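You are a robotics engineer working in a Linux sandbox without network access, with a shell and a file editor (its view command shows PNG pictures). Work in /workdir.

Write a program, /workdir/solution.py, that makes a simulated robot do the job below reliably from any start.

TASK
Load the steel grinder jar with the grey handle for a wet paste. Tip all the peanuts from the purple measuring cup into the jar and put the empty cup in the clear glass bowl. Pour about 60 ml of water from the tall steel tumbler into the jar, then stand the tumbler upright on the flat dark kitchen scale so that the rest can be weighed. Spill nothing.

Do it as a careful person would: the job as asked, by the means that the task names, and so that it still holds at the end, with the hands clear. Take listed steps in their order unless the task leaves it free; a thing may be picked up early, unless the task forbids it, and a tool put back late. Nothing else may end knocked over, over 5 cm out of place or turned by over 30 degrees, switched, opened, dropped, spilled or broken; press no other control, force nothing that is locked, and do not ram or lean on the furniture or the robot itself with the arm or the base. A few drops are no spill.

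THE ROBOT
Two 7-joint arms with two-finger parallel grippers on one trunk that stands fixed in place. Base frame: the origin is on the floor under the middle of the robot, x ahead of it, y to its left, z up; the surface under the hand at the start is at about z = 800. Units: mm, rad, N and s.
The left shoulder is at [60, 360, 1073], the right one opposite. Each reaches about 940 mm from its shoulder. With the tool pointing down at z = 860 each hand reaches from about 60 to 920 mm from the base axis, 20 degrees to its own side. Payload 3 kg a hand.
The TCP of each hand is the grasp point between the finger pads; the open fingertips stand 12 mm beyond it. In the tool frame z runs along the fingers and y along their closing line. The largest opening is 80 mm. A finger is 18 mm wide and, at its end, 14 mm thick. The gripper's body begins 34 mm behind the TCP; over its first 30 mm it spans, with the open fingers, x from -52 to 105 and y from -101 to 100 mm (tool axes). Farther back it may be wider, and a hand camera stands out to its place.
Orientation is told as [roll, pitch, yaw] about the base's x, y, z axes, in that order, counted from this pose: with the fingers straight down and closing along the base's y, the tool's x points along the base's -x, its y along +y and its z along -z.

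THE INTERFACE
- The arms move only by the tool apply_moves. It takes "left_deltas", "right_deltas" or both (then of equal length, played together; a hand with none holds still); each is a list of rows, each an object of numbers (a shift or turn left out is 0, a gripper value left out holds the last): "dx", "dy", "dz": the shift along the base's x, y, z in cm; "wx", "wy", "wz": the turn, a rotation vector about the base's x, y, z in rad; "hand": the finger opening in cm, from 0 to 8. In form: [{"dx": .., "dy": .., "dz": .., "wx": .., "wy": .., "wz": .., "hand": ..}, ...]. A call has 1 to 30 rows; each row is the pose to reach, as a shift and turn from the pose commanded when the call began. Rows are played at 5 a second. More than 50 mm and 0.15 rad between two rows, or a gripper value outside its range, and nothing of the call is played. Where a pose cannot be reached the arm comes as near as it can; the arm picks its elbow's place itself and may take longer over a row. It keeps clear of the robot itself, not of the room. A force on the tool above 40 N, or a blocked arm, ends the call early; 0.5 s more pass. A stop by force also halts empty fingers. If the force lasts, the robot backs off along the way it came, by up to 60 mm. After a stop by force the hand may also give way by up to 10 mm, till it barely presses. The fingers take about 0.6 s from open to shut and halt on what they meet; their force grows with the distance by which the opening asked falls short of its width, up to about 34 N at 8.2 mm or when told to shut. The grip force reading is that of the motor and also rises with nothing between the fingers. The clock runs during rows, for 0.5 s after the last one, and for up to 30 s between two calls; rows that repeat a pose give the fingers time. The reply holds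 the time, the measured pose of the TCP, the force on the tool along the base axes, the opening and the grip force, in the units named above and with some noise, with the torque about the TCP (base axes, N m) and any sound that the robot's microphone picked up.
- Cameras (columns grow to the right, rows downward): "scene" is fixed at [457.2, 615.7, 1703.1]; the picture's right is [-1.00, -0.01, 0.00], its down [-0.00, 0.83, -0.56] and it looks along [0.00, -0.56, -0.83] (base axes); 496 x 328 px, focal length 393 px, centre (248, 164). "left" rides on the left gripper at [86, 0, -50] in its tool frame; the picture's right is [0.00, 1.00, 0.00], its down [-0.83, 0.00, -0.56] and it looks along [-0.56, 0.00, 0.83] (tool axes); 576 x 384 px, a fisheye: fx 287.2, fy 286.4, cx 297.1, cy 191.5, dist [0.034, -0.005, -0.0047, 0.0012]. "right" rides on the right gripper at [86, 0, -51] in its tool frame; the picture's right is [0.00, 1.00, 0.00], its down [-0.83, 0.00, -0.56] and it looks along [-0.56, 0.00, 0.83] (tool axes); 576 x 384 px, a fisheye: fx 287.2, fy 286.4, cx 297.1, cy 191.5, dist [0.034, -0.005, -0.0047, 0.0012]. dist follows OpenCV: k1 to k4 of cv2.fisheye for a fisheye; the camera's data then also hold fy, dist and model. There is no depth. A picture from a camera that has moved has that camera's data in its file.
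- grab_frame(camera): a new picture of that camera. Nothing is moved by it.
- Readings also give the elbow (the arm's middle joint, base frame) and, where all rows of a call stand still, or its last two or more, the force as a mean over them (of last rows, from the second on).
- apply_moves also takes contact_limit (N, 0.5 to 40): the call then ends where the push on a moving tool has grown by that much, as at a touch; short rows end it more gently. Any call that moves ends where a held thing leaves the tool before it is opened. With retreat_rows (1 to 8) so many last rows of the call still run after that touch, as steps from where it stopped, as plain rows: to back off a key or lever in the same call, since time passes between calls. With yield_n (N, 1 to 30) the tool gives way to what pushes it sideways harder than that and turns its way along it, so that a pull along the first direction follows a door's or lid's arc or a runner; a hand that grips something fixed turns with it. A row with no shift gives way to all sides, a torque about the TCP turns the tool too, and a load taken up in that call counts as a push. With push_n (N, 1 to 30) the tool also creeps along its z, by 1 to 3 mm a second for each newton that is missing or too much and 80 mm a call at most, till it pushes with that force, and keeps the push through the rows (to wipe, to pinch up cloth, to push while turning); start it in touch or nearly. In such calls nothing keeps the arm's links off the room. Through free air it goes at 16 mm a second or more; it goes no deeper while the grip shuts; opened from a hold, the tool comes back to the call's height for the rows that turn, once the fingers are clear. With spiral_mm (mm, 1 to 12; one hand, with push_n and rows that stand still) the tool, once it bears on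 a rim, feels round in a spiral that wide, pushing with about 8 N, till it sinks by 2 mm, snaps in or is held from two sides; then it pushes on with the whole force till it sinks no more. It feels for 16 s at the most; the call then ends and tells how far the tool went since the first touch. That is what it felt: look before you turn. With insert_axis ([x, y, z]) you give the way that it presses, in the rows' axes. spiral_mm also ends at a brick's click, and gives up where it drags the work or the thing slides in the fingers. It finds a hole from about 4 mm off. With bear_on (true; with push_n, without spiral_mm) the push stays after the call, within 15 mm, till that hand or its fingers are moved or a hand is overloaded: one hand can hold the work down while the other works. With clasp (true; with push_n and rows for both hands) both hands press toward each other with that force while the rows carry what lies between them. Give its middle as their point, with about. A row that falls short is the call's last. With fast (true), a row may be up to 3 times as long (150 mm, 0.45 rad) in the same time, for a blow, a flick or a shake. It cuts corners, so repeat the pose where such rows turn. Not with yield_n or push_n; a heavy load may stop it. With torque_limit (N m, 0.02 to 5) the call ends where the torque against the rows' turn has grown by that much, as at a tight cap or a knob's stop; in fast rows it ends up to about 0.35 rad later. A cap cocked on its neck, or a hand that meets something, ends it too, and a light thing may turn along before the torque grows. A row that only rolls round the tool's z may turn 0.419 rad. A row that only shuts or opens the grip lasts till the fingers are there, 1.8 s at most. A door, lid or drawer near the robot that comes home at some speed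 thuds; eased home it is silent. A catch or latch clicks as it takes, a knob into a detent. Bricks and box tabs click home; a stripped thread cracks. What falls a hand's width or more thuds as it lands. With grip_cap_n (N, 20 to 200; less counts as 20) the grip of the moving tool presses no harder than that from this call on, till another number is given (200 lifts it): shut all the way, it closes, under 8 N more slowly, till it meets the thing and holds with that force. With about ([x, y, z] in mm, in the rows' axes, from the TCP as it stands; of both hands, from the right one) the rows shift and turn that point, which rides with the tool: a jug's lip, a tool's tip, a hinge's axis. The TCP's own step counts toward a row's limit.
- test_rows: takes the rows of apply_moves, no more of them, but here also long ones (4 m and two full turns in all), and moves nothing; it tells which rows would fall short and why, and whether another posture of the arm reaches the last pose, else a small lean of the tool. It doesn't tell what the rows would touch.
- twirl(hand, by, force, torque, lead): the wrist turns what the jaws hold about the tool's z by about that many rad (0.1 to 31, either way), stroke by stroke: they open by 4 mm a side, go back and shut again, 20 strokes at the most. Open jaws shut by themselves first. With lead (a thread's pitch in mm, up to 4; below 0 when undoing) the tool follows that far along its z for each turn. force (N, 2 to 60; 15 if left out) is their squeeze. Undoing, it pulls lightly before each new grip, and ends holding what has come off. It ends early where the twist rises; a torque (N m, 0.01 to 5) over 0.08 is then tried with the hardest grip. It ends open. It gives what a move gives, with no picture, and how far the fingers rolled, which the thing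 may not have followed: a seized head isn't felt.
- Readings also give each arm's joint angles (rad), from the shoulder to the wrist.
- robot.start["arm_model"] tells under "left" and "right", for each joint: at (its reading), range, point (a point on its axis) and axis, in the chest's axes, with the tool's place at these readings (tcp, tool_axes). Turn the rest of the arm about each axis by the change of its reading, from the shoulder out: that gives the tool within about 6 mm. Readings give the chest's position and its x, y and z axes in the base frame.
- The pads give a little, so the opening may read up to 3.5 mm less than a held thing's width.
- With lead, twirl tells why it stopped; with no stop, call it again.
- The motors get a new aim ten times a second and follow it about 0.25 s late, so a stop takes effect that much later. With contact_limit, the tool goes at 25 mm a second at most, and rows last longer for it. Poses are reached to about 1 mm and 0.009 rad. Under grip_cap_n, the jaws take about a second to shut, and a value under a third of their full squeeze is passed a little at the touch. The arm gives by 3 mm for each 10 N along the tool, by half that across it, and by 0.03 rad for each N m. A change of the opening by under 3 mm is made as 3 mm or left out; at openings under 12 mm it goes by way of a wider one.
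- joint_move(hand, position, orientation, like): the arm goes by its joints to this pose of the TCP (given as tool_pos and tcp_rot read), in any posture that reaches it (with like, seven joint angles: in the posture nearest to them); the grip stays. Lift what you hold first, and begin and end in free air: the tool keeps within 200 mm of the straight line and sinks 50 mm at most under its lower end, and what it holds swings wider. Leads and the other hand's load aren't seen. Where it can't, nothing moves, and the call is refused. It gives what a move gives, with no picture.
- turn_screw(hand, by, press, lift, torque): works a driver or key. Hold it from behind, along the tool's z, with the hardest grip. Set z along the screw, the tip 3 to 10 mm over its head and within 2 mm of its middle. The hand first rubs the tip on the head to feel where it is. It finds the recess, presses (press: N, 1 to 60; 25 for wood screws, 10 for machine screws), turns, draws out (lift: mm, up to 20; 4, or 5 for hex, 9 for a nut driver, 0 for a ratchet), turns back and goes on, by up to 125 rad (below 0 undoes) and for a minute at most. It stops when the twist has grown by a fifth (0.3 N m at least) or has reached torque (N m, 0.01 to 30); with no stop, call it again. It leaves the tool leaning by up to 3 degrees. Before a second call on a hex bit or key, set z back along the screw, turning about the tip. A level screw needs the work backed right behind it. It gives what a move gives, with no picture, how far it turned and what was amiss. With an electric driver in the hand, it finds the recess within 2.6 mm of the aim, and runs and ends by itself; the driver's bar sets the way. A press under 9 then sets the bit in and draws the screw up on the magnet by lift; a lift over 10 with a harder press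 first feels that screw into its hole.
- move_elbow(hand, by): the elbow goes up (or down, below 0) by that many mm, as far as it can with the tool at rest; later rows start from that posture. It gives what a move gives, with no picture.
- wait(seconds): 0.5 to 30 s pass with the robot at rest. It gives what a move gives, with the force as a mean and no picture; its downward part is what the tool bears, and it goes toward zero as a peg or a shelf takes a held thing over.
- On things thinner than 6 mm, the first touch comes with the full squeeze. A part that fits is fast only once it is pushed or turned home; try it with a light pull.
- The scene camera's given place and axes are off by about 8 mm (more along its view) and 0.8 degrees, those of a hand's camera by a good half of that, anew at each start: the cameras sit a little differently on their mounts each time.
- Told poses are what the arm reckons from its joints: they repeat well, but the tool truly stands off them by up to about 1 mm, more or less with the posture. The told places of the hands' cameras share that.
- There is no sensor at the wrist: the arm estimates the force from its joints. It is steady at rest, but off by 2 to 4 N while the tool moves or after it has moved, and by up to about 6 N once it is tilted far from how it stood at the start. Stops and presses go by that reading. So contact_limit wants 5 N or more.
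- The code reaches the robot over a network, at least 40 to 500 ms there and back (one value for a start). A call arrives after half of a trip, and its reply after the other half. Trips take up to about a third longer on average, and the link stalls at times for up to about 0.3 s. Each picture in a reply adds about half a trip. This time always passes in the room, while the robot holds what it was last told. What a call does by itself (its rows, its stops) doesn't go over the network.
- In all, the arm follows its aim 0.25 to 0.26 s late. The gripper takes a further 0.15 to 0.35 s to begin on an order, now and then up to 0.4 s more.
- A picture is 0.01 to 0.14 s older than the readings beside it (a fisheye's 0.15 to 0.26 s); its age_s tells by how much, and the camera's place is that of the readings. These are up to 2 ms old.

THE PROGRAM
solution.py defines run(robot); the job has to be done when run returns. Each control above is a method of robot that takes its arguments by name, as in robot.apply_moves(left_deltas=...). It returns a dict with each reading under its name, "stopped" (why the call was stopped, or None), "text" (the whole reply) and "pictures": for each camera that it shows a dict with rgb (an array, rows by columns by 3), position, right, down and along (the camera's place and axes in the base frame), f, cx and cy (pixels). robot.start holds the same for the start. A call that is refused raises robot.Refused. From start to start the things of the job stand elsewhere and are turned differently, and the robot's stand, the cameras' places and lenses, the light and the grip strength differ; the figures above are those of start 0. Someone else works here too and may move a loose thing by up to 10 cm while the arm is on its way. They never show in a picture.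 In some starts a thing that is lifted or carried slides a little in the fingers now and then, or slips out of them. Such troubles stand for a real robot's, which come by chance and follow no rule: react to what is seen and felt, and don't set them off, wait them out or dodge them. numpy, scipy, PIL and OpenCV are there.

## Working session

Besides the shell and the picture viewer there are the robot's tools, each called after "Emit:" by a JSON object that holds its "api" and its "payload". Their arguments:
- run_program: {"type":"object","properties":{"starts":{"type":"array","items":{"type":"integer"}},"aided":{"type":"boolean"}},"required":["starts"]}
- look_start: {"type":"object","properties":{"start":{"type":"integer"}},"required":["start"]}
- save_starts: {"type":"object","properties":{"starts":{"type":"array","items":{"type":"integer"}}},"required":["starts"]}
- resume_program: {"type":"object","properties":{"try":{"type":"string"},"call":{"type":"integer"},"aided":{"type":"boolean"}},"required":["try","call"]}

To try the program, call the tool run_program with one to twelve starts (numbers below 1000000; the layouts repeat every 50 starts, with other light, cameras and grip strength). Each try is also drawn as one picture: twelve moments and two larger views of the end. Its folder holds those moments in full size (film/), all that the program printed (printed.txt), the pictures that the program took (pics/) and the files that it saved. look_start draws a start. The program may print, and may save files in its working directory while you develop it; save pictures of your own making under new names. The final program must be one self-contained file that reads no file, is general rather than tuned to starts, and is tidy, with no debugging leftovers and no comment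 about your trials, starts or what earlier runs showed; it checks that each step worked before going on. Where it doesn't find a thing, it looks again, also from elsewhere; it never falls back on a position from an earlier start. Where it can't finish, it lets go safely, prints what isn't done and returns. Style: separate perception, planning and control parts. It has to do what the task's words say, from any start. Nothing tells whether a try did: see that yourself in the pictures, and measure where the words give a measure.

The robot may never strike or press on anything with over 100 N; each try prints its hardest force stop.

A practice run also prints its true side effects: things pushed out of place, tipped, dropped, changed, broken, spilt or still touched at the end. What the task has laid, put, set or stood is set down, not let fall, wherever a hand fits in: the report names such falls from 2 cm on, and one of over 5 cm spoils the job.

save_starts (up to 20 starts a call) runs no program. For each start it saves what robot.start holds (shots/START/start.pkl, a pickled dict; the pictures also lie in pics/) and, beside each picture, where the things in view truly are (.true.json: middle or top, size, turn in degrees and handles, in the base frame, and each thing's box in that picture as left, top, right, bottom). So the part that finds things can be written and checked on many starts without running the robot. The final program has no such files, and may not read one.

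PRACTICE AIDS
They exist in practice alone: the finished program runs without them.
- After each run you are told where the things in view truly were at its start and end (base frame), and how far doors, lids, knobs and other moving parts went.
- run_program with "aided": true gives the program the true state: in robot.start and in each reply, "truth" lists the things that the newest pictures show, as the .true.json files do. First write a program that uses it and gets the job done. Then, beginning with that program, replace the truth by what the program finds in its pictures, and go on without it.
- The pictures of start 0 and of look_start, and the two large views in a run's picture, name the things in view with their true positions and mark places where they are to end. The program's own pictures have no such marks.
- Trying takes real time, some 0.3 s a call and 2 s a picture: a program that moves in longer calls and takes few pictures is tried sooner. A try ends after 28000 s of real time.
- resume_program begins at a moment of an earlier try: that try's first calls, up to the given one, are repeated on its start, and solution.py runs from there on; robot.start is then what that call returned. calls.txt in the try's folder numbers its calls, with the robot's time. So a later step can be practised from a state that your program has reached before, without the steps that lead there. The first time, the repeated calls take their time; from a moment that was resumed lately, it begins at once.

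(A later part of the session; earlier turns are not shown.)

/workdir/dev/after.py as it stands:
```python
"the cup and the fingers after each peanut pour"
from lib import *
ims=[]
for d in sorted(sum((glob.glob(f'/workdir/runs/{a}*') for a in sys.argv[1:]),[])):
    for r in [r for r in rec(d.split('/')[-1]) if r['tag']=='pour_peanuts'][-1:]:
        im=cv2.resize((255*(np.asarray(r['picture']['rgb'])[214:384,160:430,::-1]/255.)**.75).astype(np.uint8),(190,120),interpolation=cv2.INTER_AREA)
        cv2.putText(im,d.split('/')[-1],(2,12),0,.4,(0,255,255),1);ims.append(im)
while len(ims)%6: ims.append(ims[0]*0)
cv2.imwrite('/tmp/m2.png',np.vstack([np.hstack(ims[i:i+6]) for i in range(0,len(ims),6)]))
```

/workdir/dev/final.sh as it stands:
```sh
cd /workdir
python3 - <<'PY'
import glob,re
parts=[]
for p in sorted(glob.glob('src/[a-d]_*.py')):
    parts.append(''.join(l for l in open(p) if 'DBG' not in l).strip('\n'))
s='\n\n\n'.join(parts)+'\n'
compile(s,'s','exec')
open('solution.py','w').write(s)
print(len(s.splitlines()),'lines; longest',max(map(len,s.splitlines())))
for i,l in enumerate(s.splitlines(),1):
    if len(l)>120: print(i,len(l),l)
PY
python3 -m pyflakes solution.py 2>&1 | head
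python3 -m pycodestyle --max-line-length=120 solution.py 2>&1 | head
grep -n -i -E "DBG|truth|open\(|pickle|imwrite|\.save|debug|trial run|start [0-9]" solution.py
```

```bash
cd /workdir; cp dev/solution_clean_v2.py solution.py; cd dev; python3 sp.py 041 | cut -c1-120; python3 after.py 041; python3 t52.py 041; python3 - <<'EOF'
import cv2,numpy as np
a,b=cv2.imread('/tmp/m1.png'),cv2.imread('/tmp/m2.png')
cv2.imwrite('/tmp/m1.png',np.vstack([a,np.pad(b,((0,0),(0,a.shape[1]-b.shape[1]),(0,0)))]))
EOF
```

```text
041_start201 [' 255. 20. -100. 5.', ' 255. 0. -100. 16.07', ' 255. 0. -100. 16.07', ' 255. 0. -100. 0.'] [] [(1, 345, -5
041_start202 [' 255. 0. -100. 5.'] [] [(1, 331, -142), (0, 769, 83), (2, 485, -200)]
041_start210 ['120. 0. 0. 0.', '120. 0. 0. 6.07'] [] [(1, 733, 231), (0, 733, 229), (2, 359, -284)]
041_start217 ['105. 0. 100. 0.'] [] [(0, 603, 209), (1, 602, 211), (1, 391, -44)]
041_start218 [' 120. 20. -100. 10.36'] [] [(1, 625, 47), (0, 625, 48), (1, 784, 253)]
041_start252 [' 255. 0. -100. 5.', ' 255. 20. -100. 12.14'] [] [(2, 435, -172), (1, 750, 114), (1, 655, 76)]
041_start51 [' 255. 20. -100. 5.', ' 255. 20. -100. 6.79'] [] [(1, 512, -102), (2, 512, -100), (0, 762, 99)]
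041_start68 [' 120. 20. -100. 10.36'] [] [(1, 806, 254), (0, 933, -8), (1, 476, -66)]
36 True 1 median wmin,dw,dyaw,tilt [56.9  0.   1.6  0.9]
36 False 1 median wmin,dw,dyaw,tilt [57.2  0.   1.7  1.3]
28 True 3 median wmin,dw,dyaw,tilt [55.4  0.   3.1  1.7]
28 False 3 median wmin,dw,dyaw,tilt [55.7  0.   5.4  2.6]
dw 0 0.01 3 6
dw 0.01 0.5 0 0
dw 0.5 9 1 2
dyaw 0 0.5 0 0
dyaw 0.5 1.5 0 0
dyaw 1.5 99 4 8
[('041_start201', 28, 55.4, 0.0, 3.1, 1.9, '400'), ('041_start210', 36, 56.9, 0.0, 1.6, 0.9, '19'), ('041_start252', 28, 55.4, 1.4, 9.6, 0.2, '628'), ('041_start51', 28, 55.4, 0.0, 3.0, 1.7, '422')]
Counter({('041', True): 4, ('041', False): 4})
```

View /tmp/m1.png

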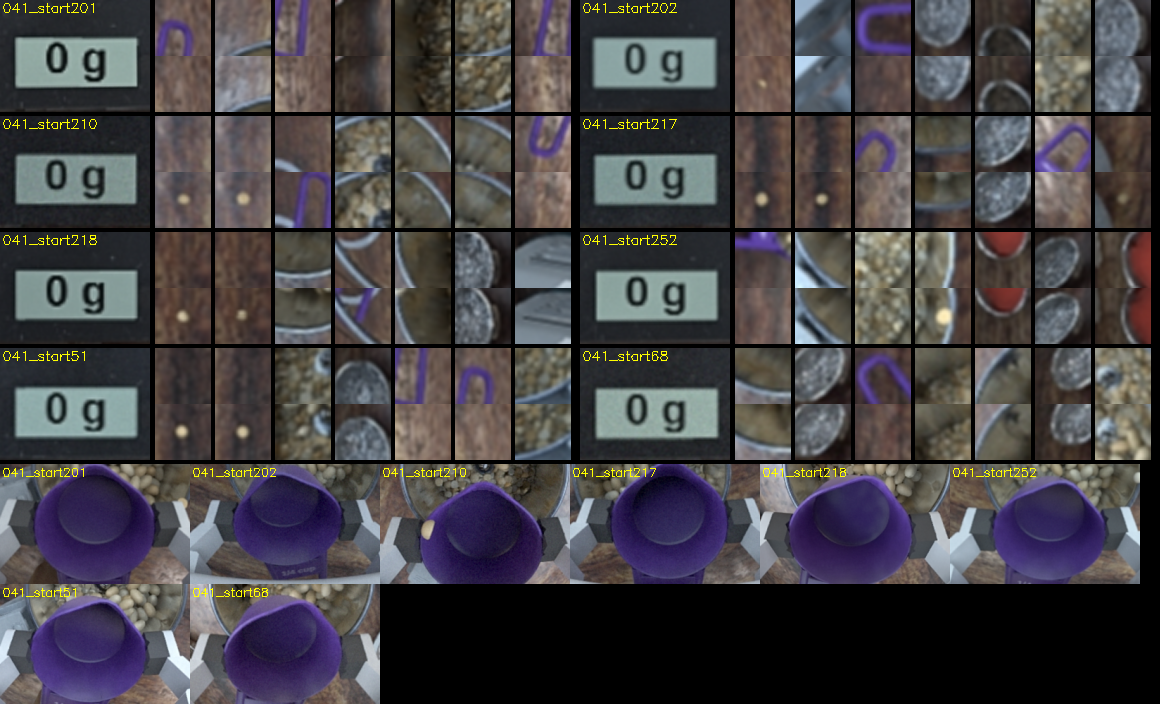

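```bash
cd /workdir && cp dev/src_v2/*.py src/ && sh dev/final.sh; diff solution.py dev/solution_clean_v2.py && wc solution.py && ls src dev
```

```text
1598 lines; longest 120
python3.13: No module named pyflakes
python3.13: No module named pycodestyle
 1598  9032 74104 solution.py
dev:
after.py
base0.py
build.sh
cal0.py
crops.py
e1.py
e10.py
e11.py
e12.py
e13.py
e2.py
e3.py
e4.py
e5.py
e6.py
e7.py
e8.py
e9.py
ev.py
final.sh
fix004.pkl
ik0.py
lg.sh
lib.py
mont.py
plotlay.py
recm.py
sheet.py
snaps.py
solution_clean_v1.py
solution_clean_v2.py
sp.py
src_v2
sub.py
summ.py
t1.py
t10.py
t11.py
t12.py
t2.py
t20.py
t21.py
t22.py
t23.py
t24.py
t25.py
t3.py
t30.py
t31.py
t32.py
t33.py
t34.py
t35.py
t36.py
t37.py
t38.py
t4.py
t40.py
t41.py
t42.py
t43.py
t44.py
t5.py
t50.py
t51.py
t52.py
t6.py
t7.py
t8.py
t9.py
tp.py
x_collect.py
x_debug.py
x_grip.py
x_hull.py
x_hull2.py
x_watch.py
y_cuponly.py
y_step.py
y_wall.py

src:
a_geometry.py
b_perception.py
c_planning.py
d_control.py
```

```bash
cd /workdir && sed -n 1,520p solution.py
```

```text
"""Load the grinder jar: peanuts from the measuring cup, then 60 ml of water from the tumbler.

Geometry    poses, and the shapes of the hand and of the things
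Perception  camera calibration, finding the things, the pose of a held vessel, its contents
Planning    arm model, clearances, and the choice of arm, grasp, pour and set-down
Control     motions of the arms, and the steps of the job with their checks

Lengths are in mm, angles in rad, volumes in ml. A pose is a 4 x 4 matrix in the base frame.
"""
from copy import copy
from dataclasses import dataclass, replace
from functools import cache
from itertools import combinations, islice, product

import cv2
import numpy as np
from scipy import ndimage, signal
from scipy.optimize import least_squares
from scipy.spatial.transform import Rotation

# ======================================================================================
# Geometry
# ======================================================================================

DEG = np.pi / 180
TABLE = 800.0
TABLE_FRONT = 410.0  # from this x on there surely is a table under a vessel
DOSE = 60.0
OPEN = 80.0
TOOL_DOWN = np.diag([-1.0, 1.0, -1.0, 1.0])


def shift(x=0.0, y=0.0, z=0.0):
    """Translations; like the rotations below it takes numbers or arrays of them."""
    offset = np.stack(np.broadcast_arrays(x, y, z), -1)
    pose = np.tile(np.eye(4), offset.shape[:-1] + (1, 1))
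    pose[..., :3, 3] = offset
    return pose


def plane_turn(angle, i, j):
    pose = np.tile(np.eye(4), np.shape(angle) + (1, 1))
    pose[..., i, i] = pose[..., j, j] = np.cos(angle)
    pose[..., j, i] = np.sin(angle)
    pose[..., i, j] = -np.sin(angle)
    return pose


def turn_x(angle):
    return plane_turn(angle, 1, 2)


def turn_y(angle):
    return plane_turn(angle, 2, 0)


def turn_z(angle):
    return plane_turn(angle, 0, 1)


def twist(values):
    """The pose given by a shift and a rotation vector."""
    pose = shift(*values[:3])
    pose[:3, :3] = Rotation.from_rotvec(values[3:]).as_matrix()
    return pose


def apply(pose, points):
    return points @ np.swapaxes(pose[..., :3, :3], -1, -2) + pose[..., None, :3, 3]


def difference(start, end):
    """Shift and rotation vector, in the base's axes, that lead from one pose to another."""
    turn = Rotation.from_matrix(end[:3, :3] @ start[:3, :3].T).as_rotvec()
    return end[:3, 3] - start[:3, 3], turn


def blend(start, end, share):
    move, turn = difference(start, end)
    pose = shift(*(start[:3, 3] + share * move))
    pose[:3, :3] = Rotation.from_rotvec(share * turn).as_matrix() @ start[:3, :3]
    return pose


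def distance(a, b):
    return float(np.linalg.norm(a[:3, 3] - b[:3, 3]))


def pose_gap(poses, pose):
    """How far poses are from one pose, in place and in turn together."""
    return np.linalg.norm((poses - pose) * [100, 100, 100, 1], axis=(-2, -1))


def heading(pose):
    return np.arctan2(-pose[..., 0, 1], pose[..., 1, 1])


def wrap(angle):
    return (angle + np.pi) % (2 * np.pi) - np.pi


def standing(x, y, yaw=0.0):
    """The pose of a thing that stands on the table."""
    return shift(x, y, TABLE) @ turn_z(yaw)


def leaning(lean):
    """The tool pointing down and by `lean` toward +x, with its camera on the +x side."""
    return turn_y(-lean) @ np.diag([1.0, -1.0, -1.0, 1.0])


def ring(radius, z, count):
    angle = np.arange(count) * 2 * np.pi / count
    return np.stack([radius * np.cos(angle), radius * np.sin(angle), np.full(count, z)], -1)


def lattice(*ranges):
    return np.array(list(product(*ranges)), float)


# Each thing's frame lies on its axis, at its foot. The cup's spout and the jar's handle point
# along +x, the cup's handle and the scale's display lie toward -x.
RIM = {  # radius and height of the middle of the rim
    "cup": (28.5, 35.0), "tumbler": (35.3, 94.2), "jar": (56.0, 102.0), "bowl": (94.5, 87.0)}
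HANDLE_HEIGHT = 31.0
SCALE_HALF = (110.0, 85.0)
SCALE_HEIGHT = 18.0
PAN_OFFSET = 18.0
BOWL_FLOOR = 5.5
FOOT = {"cup": 23.0, "tumbler": 32.0}  # radius
WALL_SLOPE = 0.038

SURFACE = {
    "jar": np.vstack([ring(58, 104, 72), ring(55, 80, 24), ring(53, 55, 24), ring(64, 28, 24),
                      lattice(range(60, 115, 9), (-14, 0, 14), (112,)),
                      lattice((75, 105), (-14, 14), (30, 50, 70, 90))]),
    "tumbler": np.vstack([ring(36, 95, 36), ring(35, 70, 18), ring(34, 45, 18), ring(33, 20, 18)]),
    "bowl": np.vstack([ring(96.5, 88, 90), ring(93, 89, 90), ring(91, 62, 45), ring(79, 36, 36),
                       ring(60, 14, 24)]),
    "cup": np.vstack([ring(30, 35, 18), lattice(range(-97, -30, 13), (-17, 17), (34,))]),
    "scale": lattice(range(-110, 111, 20), range(-85, 86, 17), (SCALE_HEIGHT,)),
}
FOOTPRINT = {  # upright cylinders that enclose a thing: place along its x, radius, height
    "jar": [(0, 66, 104), (88, 30, 112)], "tumbler": [(0, 36, 95)], "bowl": [(0, 97, 89)],
    "cup": [(0, 33, 35), (-48, 22, 35), (-80, 20, 35)], "scale": []}


def handle_half_width(x):
    return 18.7 + 0.07 * (x + 23)


def inner_radius(z):
    """Of the tumbler, at a height over its foot; its wall rounds off into the floor."""
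    return 31.15 + WALL_SLOPE * z - (6 - np.sqrt(36 - np.clip(7 - z, 0, 6) ** 2))


def water_volume(level):
    z = np.linspace(1, level, 200)
    return np.pi * np.mean(inner_radius(z) ** 2) * (level - 1) / 1000


def water_kept(tilt):
    """The most that the tumbler holds at a tilt; the water stands a little over the lip."""
    z = np.linspace(1, 95, 200)
    radius = inner_radius(z)
    edge = np.clip((radius[-1] - ((95 - z) * np.cos(tilt) + 1.8) / np.sin(tilt)) / radius, -1, 1)
    return np.mean(radius ** 2 * (np.arccos(edge) - edge * np.sqrt(1 - edge ** 2))) * 94 / 1000


def hand_boxes(opening):
    """Lower and upper corners of the boxes that make up the hand, in the tool frame."""
    gap = opening / 2
    return np.array([
        [(-9, gap, -11), (9, gap + 15, 12)], [(-9, -gap - 15, -11), (9, -gap, 12)],
        [(-11, gap, -37), (11, gap + 27, -11)], [(-11, -gap - 27, -37), (11, -gap, -11)],
        [(-20, -101, -66), (20, 101, -37)], [(-30, -103, -110), (30, 103, -66)],
        [(-52, -19, -86), (-20, 19, -44)], [(30, -10, -110), (80, 10, -72)],
        [(73, -22, -89), (108, 22, -52)], [(-50, -50, -160), (70, 50, -110)]], float)


def box_corners(boxes):
    return np.vstack([lattice(*box.T) for box in boxes])


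# ======================================================================================
# Perception
# ======================================================================================

WHOLE_TABLE = np.array([(170.0, -720.0), (1030.0, 580.0)])


def blur(image, sigma):
    return cv2.GaussianBlur(np.asarray(image, np.float32), (0, 0), sigma)


def plane_grid(low, high, z, step):
    x, y = np.meshgrid(*(np.arange(a, b + step / 2, step) for a, b in zip(low, high)), indexing="ij")
    return np.stack([x, y, np.full(x.shape, z)], -1)


class View:
    """A picture of a hand's fisheye camera.

    `mount` corrects the camera's told pose. `white` is the colour that the camera gives to the
    hand's white parts; if it is not known yet, it is taken from this picture.
    """

    def __init__(self, picture, tool, opening, mount, white):
        axes = Rotation.from_matrix(np.transpose([picture[key] for key in ("right", "down", "along")]))
        self.told = twist(np.r_[picture["position"], axes.as_rotvec()])
        self.pose, self.tool = self.told @ twist(mount), tool
        self.focal = np.array([picture["f"], picture["fy"]])
        self.centre = np.array([picture["cx"], picture["cy"]])
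        self.distortion = np.r_[picture["dist"][::-1], 1.0]
        self.size = picture["rgb"].shape[1::-1]
        self.boxes = hand_boxes(opening)
        self.boxes[4] += [[-3], [3]]
        self.clear = self.past(self.boxes[:5])
        rgb = np.asarray(picture["rgb"], np.float32)
        self.white = self.hand_colour(rgb) if white is None else white
        red, green, blue = np.moveaxis(rgb * self.white.mean() / self.white, -1, 0)
        self.grey = (red + green + blue) / 3
        self.purple = np.clip(((blue - green) / (blue + green + 20) - 0.06) / 0.25, 0, 1) * (red > green - 3)
        self.tan = blur((np.minimum(red, green) - blue) / (green + blue + 20), 1.5)

    def hand_colour(self, rgb):
        hand = rgb[(self.past([]) - self.clear > 0.9) & (rgb.max(-1) < 250)]
        return np.median(hand[hand.sum(1) >= np.percentile(hand.sum(1), 70)], 0) + 1

    def project(self, points):
        local = (points - self.pose[:3, 3]) @ self.pose[:3, :3]
        off_axis = np.hypot(local[..., 0], local[..., 1]) + 1e-9
        angle = np.minimum(np.arctan2(off_axis, local[..., 2]), 1.5)
        scale = angle * np.polyval(self.distortion, angle ** 2) / off_axis
        return local[..., :2] * scale[..., None] * self.focal + self.centre

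    def rays(self, pixels):
        flat = (pixels - self.centre) / self.focal
        angle = radius = np.linalg.norm(flat, axis=-1, keepdims=True) + 1e-9
        for _ in range(4):
            angle = radius / np.polyval(self.distortion, angle ** 2)
        return np.concatenate([flat * np.sin(angle) / radius, np.cos(angle)], -1) @ self.pose[:3, :3].T

    def on_table(self, pixels):
        rays = self.rays(pixels)
        return self.pose[:2, 3] + rays[:, :2] * (TABLE - self.pose[2, 3]) / rays[:, 2:]

    def sample(self, points, *images):
        pixels = self.project(points).astype(np.float32).reshape(len(points), -1, 2)
        return [cv2.remap(image, pixels, None, cv2.INTER_LINEAR).reshape(points.shape[:-1]) for image in images]

    def past(self, boxes):
        """1 where the picture shows the room, 0 at its border and on these boxes of the hand."""
        pixels = np.stack(np.meshgrid(*(np.arange(1.5, count, 4) for count in self.size)), -1)
        origin = (self.pose[:3, 3] - self.tool[:3, 3]) @ self.tool[:3, :3]
        rays = self.rays(pixels) @ self.tool[:3, :3] + 1e-12
        clear = np.linalg.norm(pixels - self.centre, axis=-1) < 1.06 * self.focal[0]
        for box in boxes:
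            reach = (box[:, None, None] - origin) / rays
            clear &= np.maximum(reach.min(0).max(-1), 0) > reach.max(0).min(-1)
        clear[[0, -1]] = clear[:, [0, -1]] = False
        return cv2.resize(clear.astype(np.float32), self.size)

    def with_fingers(self):
        """This view with the fingers left in, for a vessel that shows in front of them."""
        view = copy(self)
        view.clear = self.past(self.boxes[4:5])
        return view

    def without(self, name, pose):
        """This view without the part that a held vessel covers."""
        view = copy(self)
        view.clear = self.clear.copy()
        radius, height = RIM[name]
        parts = [np.vstack([ring(radius + (5 if name == "cup" else 2.5), height, 36), ring(radius, 0, 36)])]
        if name == "cup":
            parts.append(lattice(range(-100, -10, 20), (-21, 21), (HANDLE_HEIGHT,)))
        for part in parts:
            cv2.fillConvexPoly(view.clear, cv2.convexHull(self.project(apply(pose, part)).astype(np.int32)), 0)
        return view


def table_matches(first, second, reach):
    """Pixels of two views that show the same bits of the table's grain."""
    step, half = 1.4, 14
    grid = plane_grid(*WHOLE_TABLE, TABLE, step)
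    grains, usable = [], True
    for view in (first, second):
        grey, clear = view.sample(grid, np.log(view.grey + 10), view.clear)
        grains.append(blur(grey, 0.8) - blur(grey, 4))
        usable &= ndimage.minimum_filter(clear, 2 * half + 9) > 0.9
    far = half + reach
    pairs = []
    for i, j in product(*(range(far, size - far, 16) for size in usable.shape)):
        if not usable[i, j]:
            continue
        fit = cv2.matchTemplate(grains[1][i - far:i + far + 1, j - far:j + far + 1],
                                grains[0][i - half:i + half + 1, j - half:j + half + 1], cv2.TM_CCOEFF_NORMED)
        u, v = np.unravel_index(fit.argmax(), fit.shape)
        if fit[u, v] > 0.65 and 0 < min(u, v) and max(u, v) < 2 * reach:
            offset = [u + peak_offset(*fit[u - 1:u + 2, v]) - reach, v + peak_offset(*fit[u, v - 1:v + 2]) - reach, 0]
            pairs.append([grid[i, j], grid[i, j] + step * np.array(offset)])
    pairs = np.reshape(pairs, (-1, 2, 3))
    return first.project(pairs[:, 0]), second.project(pairs[:, 1])


def peak_offset(before, top, after):
    return 0.5 * (before - after) / np.minimum(before - 2 * top + after, -1e-9)


def calibrate(views, mount):
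    """The mount correction with which the views of one camera agree on the table, or None."""
    spread = np.array([4, 4, 4, 0.008, 0.008, 0.008])

    def misfit(trial, matches):
        for view in views:
            view.pose = view.told @ twist(trial)
        return np.concatenate([(a.on_table(in_a) - b.on_table(in_b)).ravel() for a, b, (in_a, in_b) in matches]
                              + [0.3 * trial / spread])

    for reach in (16, 4):
        matches = [(a, b, table_matches(a, b, reach)) for a, b in combinations(views, 2)]
        fit = least_squares(misfit, mount, x_scale=spread, loss="soft_l1", f_scale=0.3, args=(matches,))
        mount = fit.x
    return mount if np.sum(np.abs(misfit(mount, matches)) < 0.7) > 100 else None


def box_depth(x, y, half_x, half_y):
    return np.minimum(half_x - np.abs(x), half_y - np.abs(y))


def appearance(name, view, grid, step):
    """Maps, over a level plane, of the traits that mark a thing, and of how well they are seen."""
    offset = grid - view.pose[:3, 3]
    height = max(-offset[0, 0, 2], 1.0)
    pixel_size = (offset ** 2).sum(-1) / (height * view.focal[0])
    image = view.purple if name == "cup" else view.grey
    plane, clear = view.sample(grid, blur(image, min(0.35 * step * view.focal[0] / height, 2.5)), view.clear)
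    steep = np.linalg.norm(offset, axis=-1) < 2.5 * height
    weight = ndimage.minimum_filter(clear, 5) * np.clip((3.6 - pixel_size) / 1.5, 0, 2) * steep

    def relative(values):
        return values / max(np.percentile(values[weight > 0], 70) if weight.any() else 0, 0.1)

    if name == "cup":
        return [plane], weight
    if name == "scale":
        grain = blur(np.abs(blur(plane, 0.5) - blur(plane, 1.2)), 1.0)
        return [np.clip(1.7 - 4.5 * relative(grain), 0, 1)], weight
    slope_x, slope_y = np.gradient(np.log(plane + 25))
    slope = slope_x + 1j * slope_y
    edge_direction = ndimage.gaussian_filter(slope ** 2, 0.8) / (blur(np.abs(slope) ** 2, 0.8) + 0.06 ** 2)
    return [edge_direction, np.clip(2 * relative(plane) - 1.3, 0, 1)], weight


def template(name, around, yaw):
    """Regions around a turned thing, each with a trait and the factor by which it speaks for the thing."""
    x, y, _ = np.moveaxis(around @ turn_z(yaw)[:3, :3], -1, 0)
    radius = np.hypot(x, y)
    if name == "scale":
        depth = box_depth(x, y, *SCALE_HALF)
        printed = np.maximum(box_depth(x + 83, y + 15, 16, 48), box_depth(x - 92, y, 6, 23))
        return [((depth > 7) & (depth < 28) & (printed < -6), 0, 1),
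                ((depth < 1) & (depth > -18) | (printed > 0), 0, -1)]
    if name == "cup":
        depth = np.maximum(RIM[name][0] - radius, box_depth(x + 58, y, 38, handle_half_width(x)))
        return [((depth > 0) & (depth < 4.5), 0, 1), ((depth < -3) & (depth > -10), 0, -0.8)]
    regions = [(np.abs(radius - RIM[name][0]) < 1.6, 0, np.exp(-2j * (np.arctan2(y, x) + yaw)))]
    if name == "tumbler":
        regions.append(((radius > 18) & (radius < 32), 1, -0.8))
    return regions


def search(name, views, area, yaws):
    """The pose within an area that fits a standing thing best, its score and its share in view."""
    step, size, level = {"cup": (2.0, 55, 33), "scale": (3.0, 56, SCALE_HEIGHT), "tumbler": (1.5, 50, 94),
                         "jar": (1.5, 42, 102), "bowl": (2.0, 52, 87)}[name]
    grid = plane_grid(area[0] - size * step, area[1] + size * step, TABLE + level, step)
    traits, weights = map(np.array, zip(*(appearance(name, view, grid, step) for view in views)))
    seen = np.minimum(weights.sum(0), 1)
    traits = (traits * weights[:, None]).sum(0) / np.maximum(weights.sum(0), 1)
    around = plane_grid([-size * step] * 2, [size * step] * 2, 0, step)
    best = None, -np.inf, 0
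    for yaw in yaws:
        score, shares = 0, []
        for region, trait, factor in template(name, around, yaw):
            share = signal.correlate(seen, region / region.sum(), "valid", "fft")
            total = signal.correlate(traits[trait], np.conj(factor) * region / region.sum(), "valid", "fft")
            score += total.real / (share + 0.02 if shares else np.maximum(0.75 * share + 0.25, 0.5))
            shares.append(share)
        peak = np.unravel_index(score.argmax(), score.shape)
        if score[peak] > best[1]:
            best = standing(*grid[size:, size:][peak][:2], yaw), score[peak], shares[0][peak]
    return best


def rim_contour(radius, z, count=90):
    return ring(radius, z, count), ring(1, 0, count)


def cup_contour():
    angle = np.arange(-130, 131, 5) * DEG
    spout = np.abs(angle) < 30 * DEG
    facing = np.where(spout, np.sign(angle) * 30 * DEG, angle)
    radius = RIM["cup"][0] / np.cos(np.where(spout, 30 * DEG - np.abs(angle), 0))
    rows = [(r * np.cos(a), r * np.sin(a), 34.3, np.cos(f), np.sin(f), 0) for r, a, f in zip(radius, angle, facing)]
    rows += [(x, side * handle_half_width(x), 32.5, -0.07, side, 0) for x, side in product(range(-84, -26, 3), (-1, 1))]
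    rows += [(x, y, 32.5, -1, 0, 0) for x, y in product((-43.3, -96.2), range(-5, 6, 2))]
    return np.hsplit(np.array(rows), 2)


CONTOUR = {"cup": cup_contour(), "tumbler": rim_contour(34.3, 94.4, 240),
           "jar": rim_contour(*RIM["jar"]), "bowl": rim_contour(*RIM["bowl"])}


def edge_profiles(view, image, points, normals, reach):
    """The image's slope across a contour, and which of the contour's points are in the clear."""
    offsets = np.linspace(-reach, reach, 41)
    profile, clear = view.sample(points[:, None] + offsets[:, None] * normals[:, None], image, view.clear)
    return ndimage.gaussian_filter1d(profile, max(1, 8 / reach), order=1), offsets, clear[:, 8:-8].min(1) > 0.9


def strongest(response, offsets):
    peak = response[:, 1:-1].argmax(1) + 1
    around = np.take_along_axis(response, peak[:, None] + [-1, 0, 1], 1).T
    return offsets[peak] + np.clip(peak_offset(*around), -1, 1) * (offsets[1] - offsets[0])


def edge_rays(name, view, pose, reach):
    """Rays to the edges that a view shows near a thing's contour."""
    points, normals = CONTOUR[name]
    places, across = apply(pose, points), normals @ pose[:3, :3].T
    image = {"cup": -view.purple, "tumbler": -1 / (view.grey + 25)}.get(name, np.sqrt(view.grey))
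    response, offsets, seen = edge_profiles(view, image, places, across, reach)
    if name == "tumbler":
        response = ndimage.gaussian_filter1d(response, 2.5, axis=0, mode="wrap")
    elif name != "cup":
        response = ndimage.gaussian_filter1d(np.abs(response), 35 / reach)
    rays = places + strongest(response, offsets)[:, None] * across - view.pose[:3, 3]
    seen &= -rays @ pose[:3, 2] > 0.5 * np.linalg.norm(rays, axis=1)
    return np.stack(np.broadcast_arrays(points, normals, view.pose[:3, 3], rays))[:, seen]


def refine(name, views, pose_of, spread, reaches):
    """Fit a contour to the edges in the views.

    `pose_of` makes a pose of values that are expected within `spread` of zero. Gives the pose,
    the share of the contour that is in view, and the share of that which lies on an edge.
    """
    spread = np.array(spread, float)

    def misfit(values, points, normals, origins, rays):
        inverse = np.linalg.inv(pose_of(values))
        origins, rays = apply(inverse, origins), rays @ inverse[:3, :3].T
        hits = origins + rays * (points[:, 2:] - origins[:, 2:]) / rays[:, 2:]
        return np.r_[((hits - points) * normals).sum(1), 0.5 * values / spread]

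    values = np.zeros(len(spread))
    for reach in reaches:
        edges = np.concatenate([edge_rays(name, view, pose_of(values), reach) for view in views], 1)
        fit = least_squares(misfit, values, x_scale=spread, loss="cauchy", f_scale=reach / 8, args=tuple(edges))
        values = fit.x
    on_edge = np.abs(fit.fun[:-len(spread)]) < reaches[-1] / 4
    return pose_of(values), len(on_edge) / len(CONTOUR[name][0]), on_edge.sum() / max(len(on_edge), 1)


def jar_with_handle(views, jar):
    """The jar turned toward the pale bar that is the top of its handle, if that shows."""
    yaws = np.arange(0, 360, 3) * DEG
    points = apply(jar @ turn_z(yaws), lattice(range(64, 101, 4), (-14.5, -6, 6, 14.5), (110,)))
    total = count = 0
    for view in views:
        grey, clear = view.sample(points.reshape(len(yaws), -1, 4, 3), np.log(view.grey + 25), view.clear)
        seen = clear.min(-1) > 0.9
        contrast = grey[..., 1:3].min(-1) - grey[..., ::3].max(-1)
        total += (np.clip(contrast, -0.1, 0.3) * seen).sum(1)
        count += seen.sum(1)
    score = total / (count + 5)
    return jar @ turn_z(yaws[score.argmax()]) if score.max() > 0.08 else None


def standing_fit(name, views, coarse):
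    if name not in CONTOUR:
        return coarse
    spread = (5, 5, 0.1 if name == "cup" else 1e-4)
    return refine(name, views, lambda v: coarse @ shift(*v[:2]) @ turn_z(v[2]), spread, (9, 6, 5))[0]


def yaw_range(name, middle, most):
    return middle + np.arange(-most, most + 1, 6) * DEG if name in ("cup", "scale") else [middle]


def locate(name, views, last=None):
    """The pose of a standing thing, sought around where it last was or else anywhere, or None."""
    area = WHOLE_TABLE if last is None else last[:2, 3] + [[-130], [130]]
    pose, score, _ = search(name, views, area, yaw_range(name, 0, 180))
    if score < (0.58 if name in ("jar", "scale") else 0.47):
        return None
    pose = standing_fit(name, views, pose)
    return jar_with_handle(views, pose) if name == "jar" else pose


def confirm(name, view, last):
    """The thing's pose if it shows about where it last was, else None; and whether it is gone."""
    pose, score, seen = search(name, [view], last[:2, 3] + [[-9], [9]], yaw_range(name, heading(last), 6))
    if score < 0.45:
        return None, seen > 0.6 and score < 0.35
    return standing_fit(name, [view], pose), False


def held_pose(name, view, expected):
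    """The pose of a vessel that may have slid between the pads, or None if it does not show."""
    view = view.with_fingers()
    in_tool = np.linalg.inv(view.tool) @ expected
    spread = (5, 1, 5) + (0.1 if name == "cup" else 1e-4,) * 3

    def pose_of(values):
        return view.tool @ twist(values) @ in_tool

    for reaches in ((4, 2.5, 2.5), (14, 9, 6, 4, 2.5)):
```

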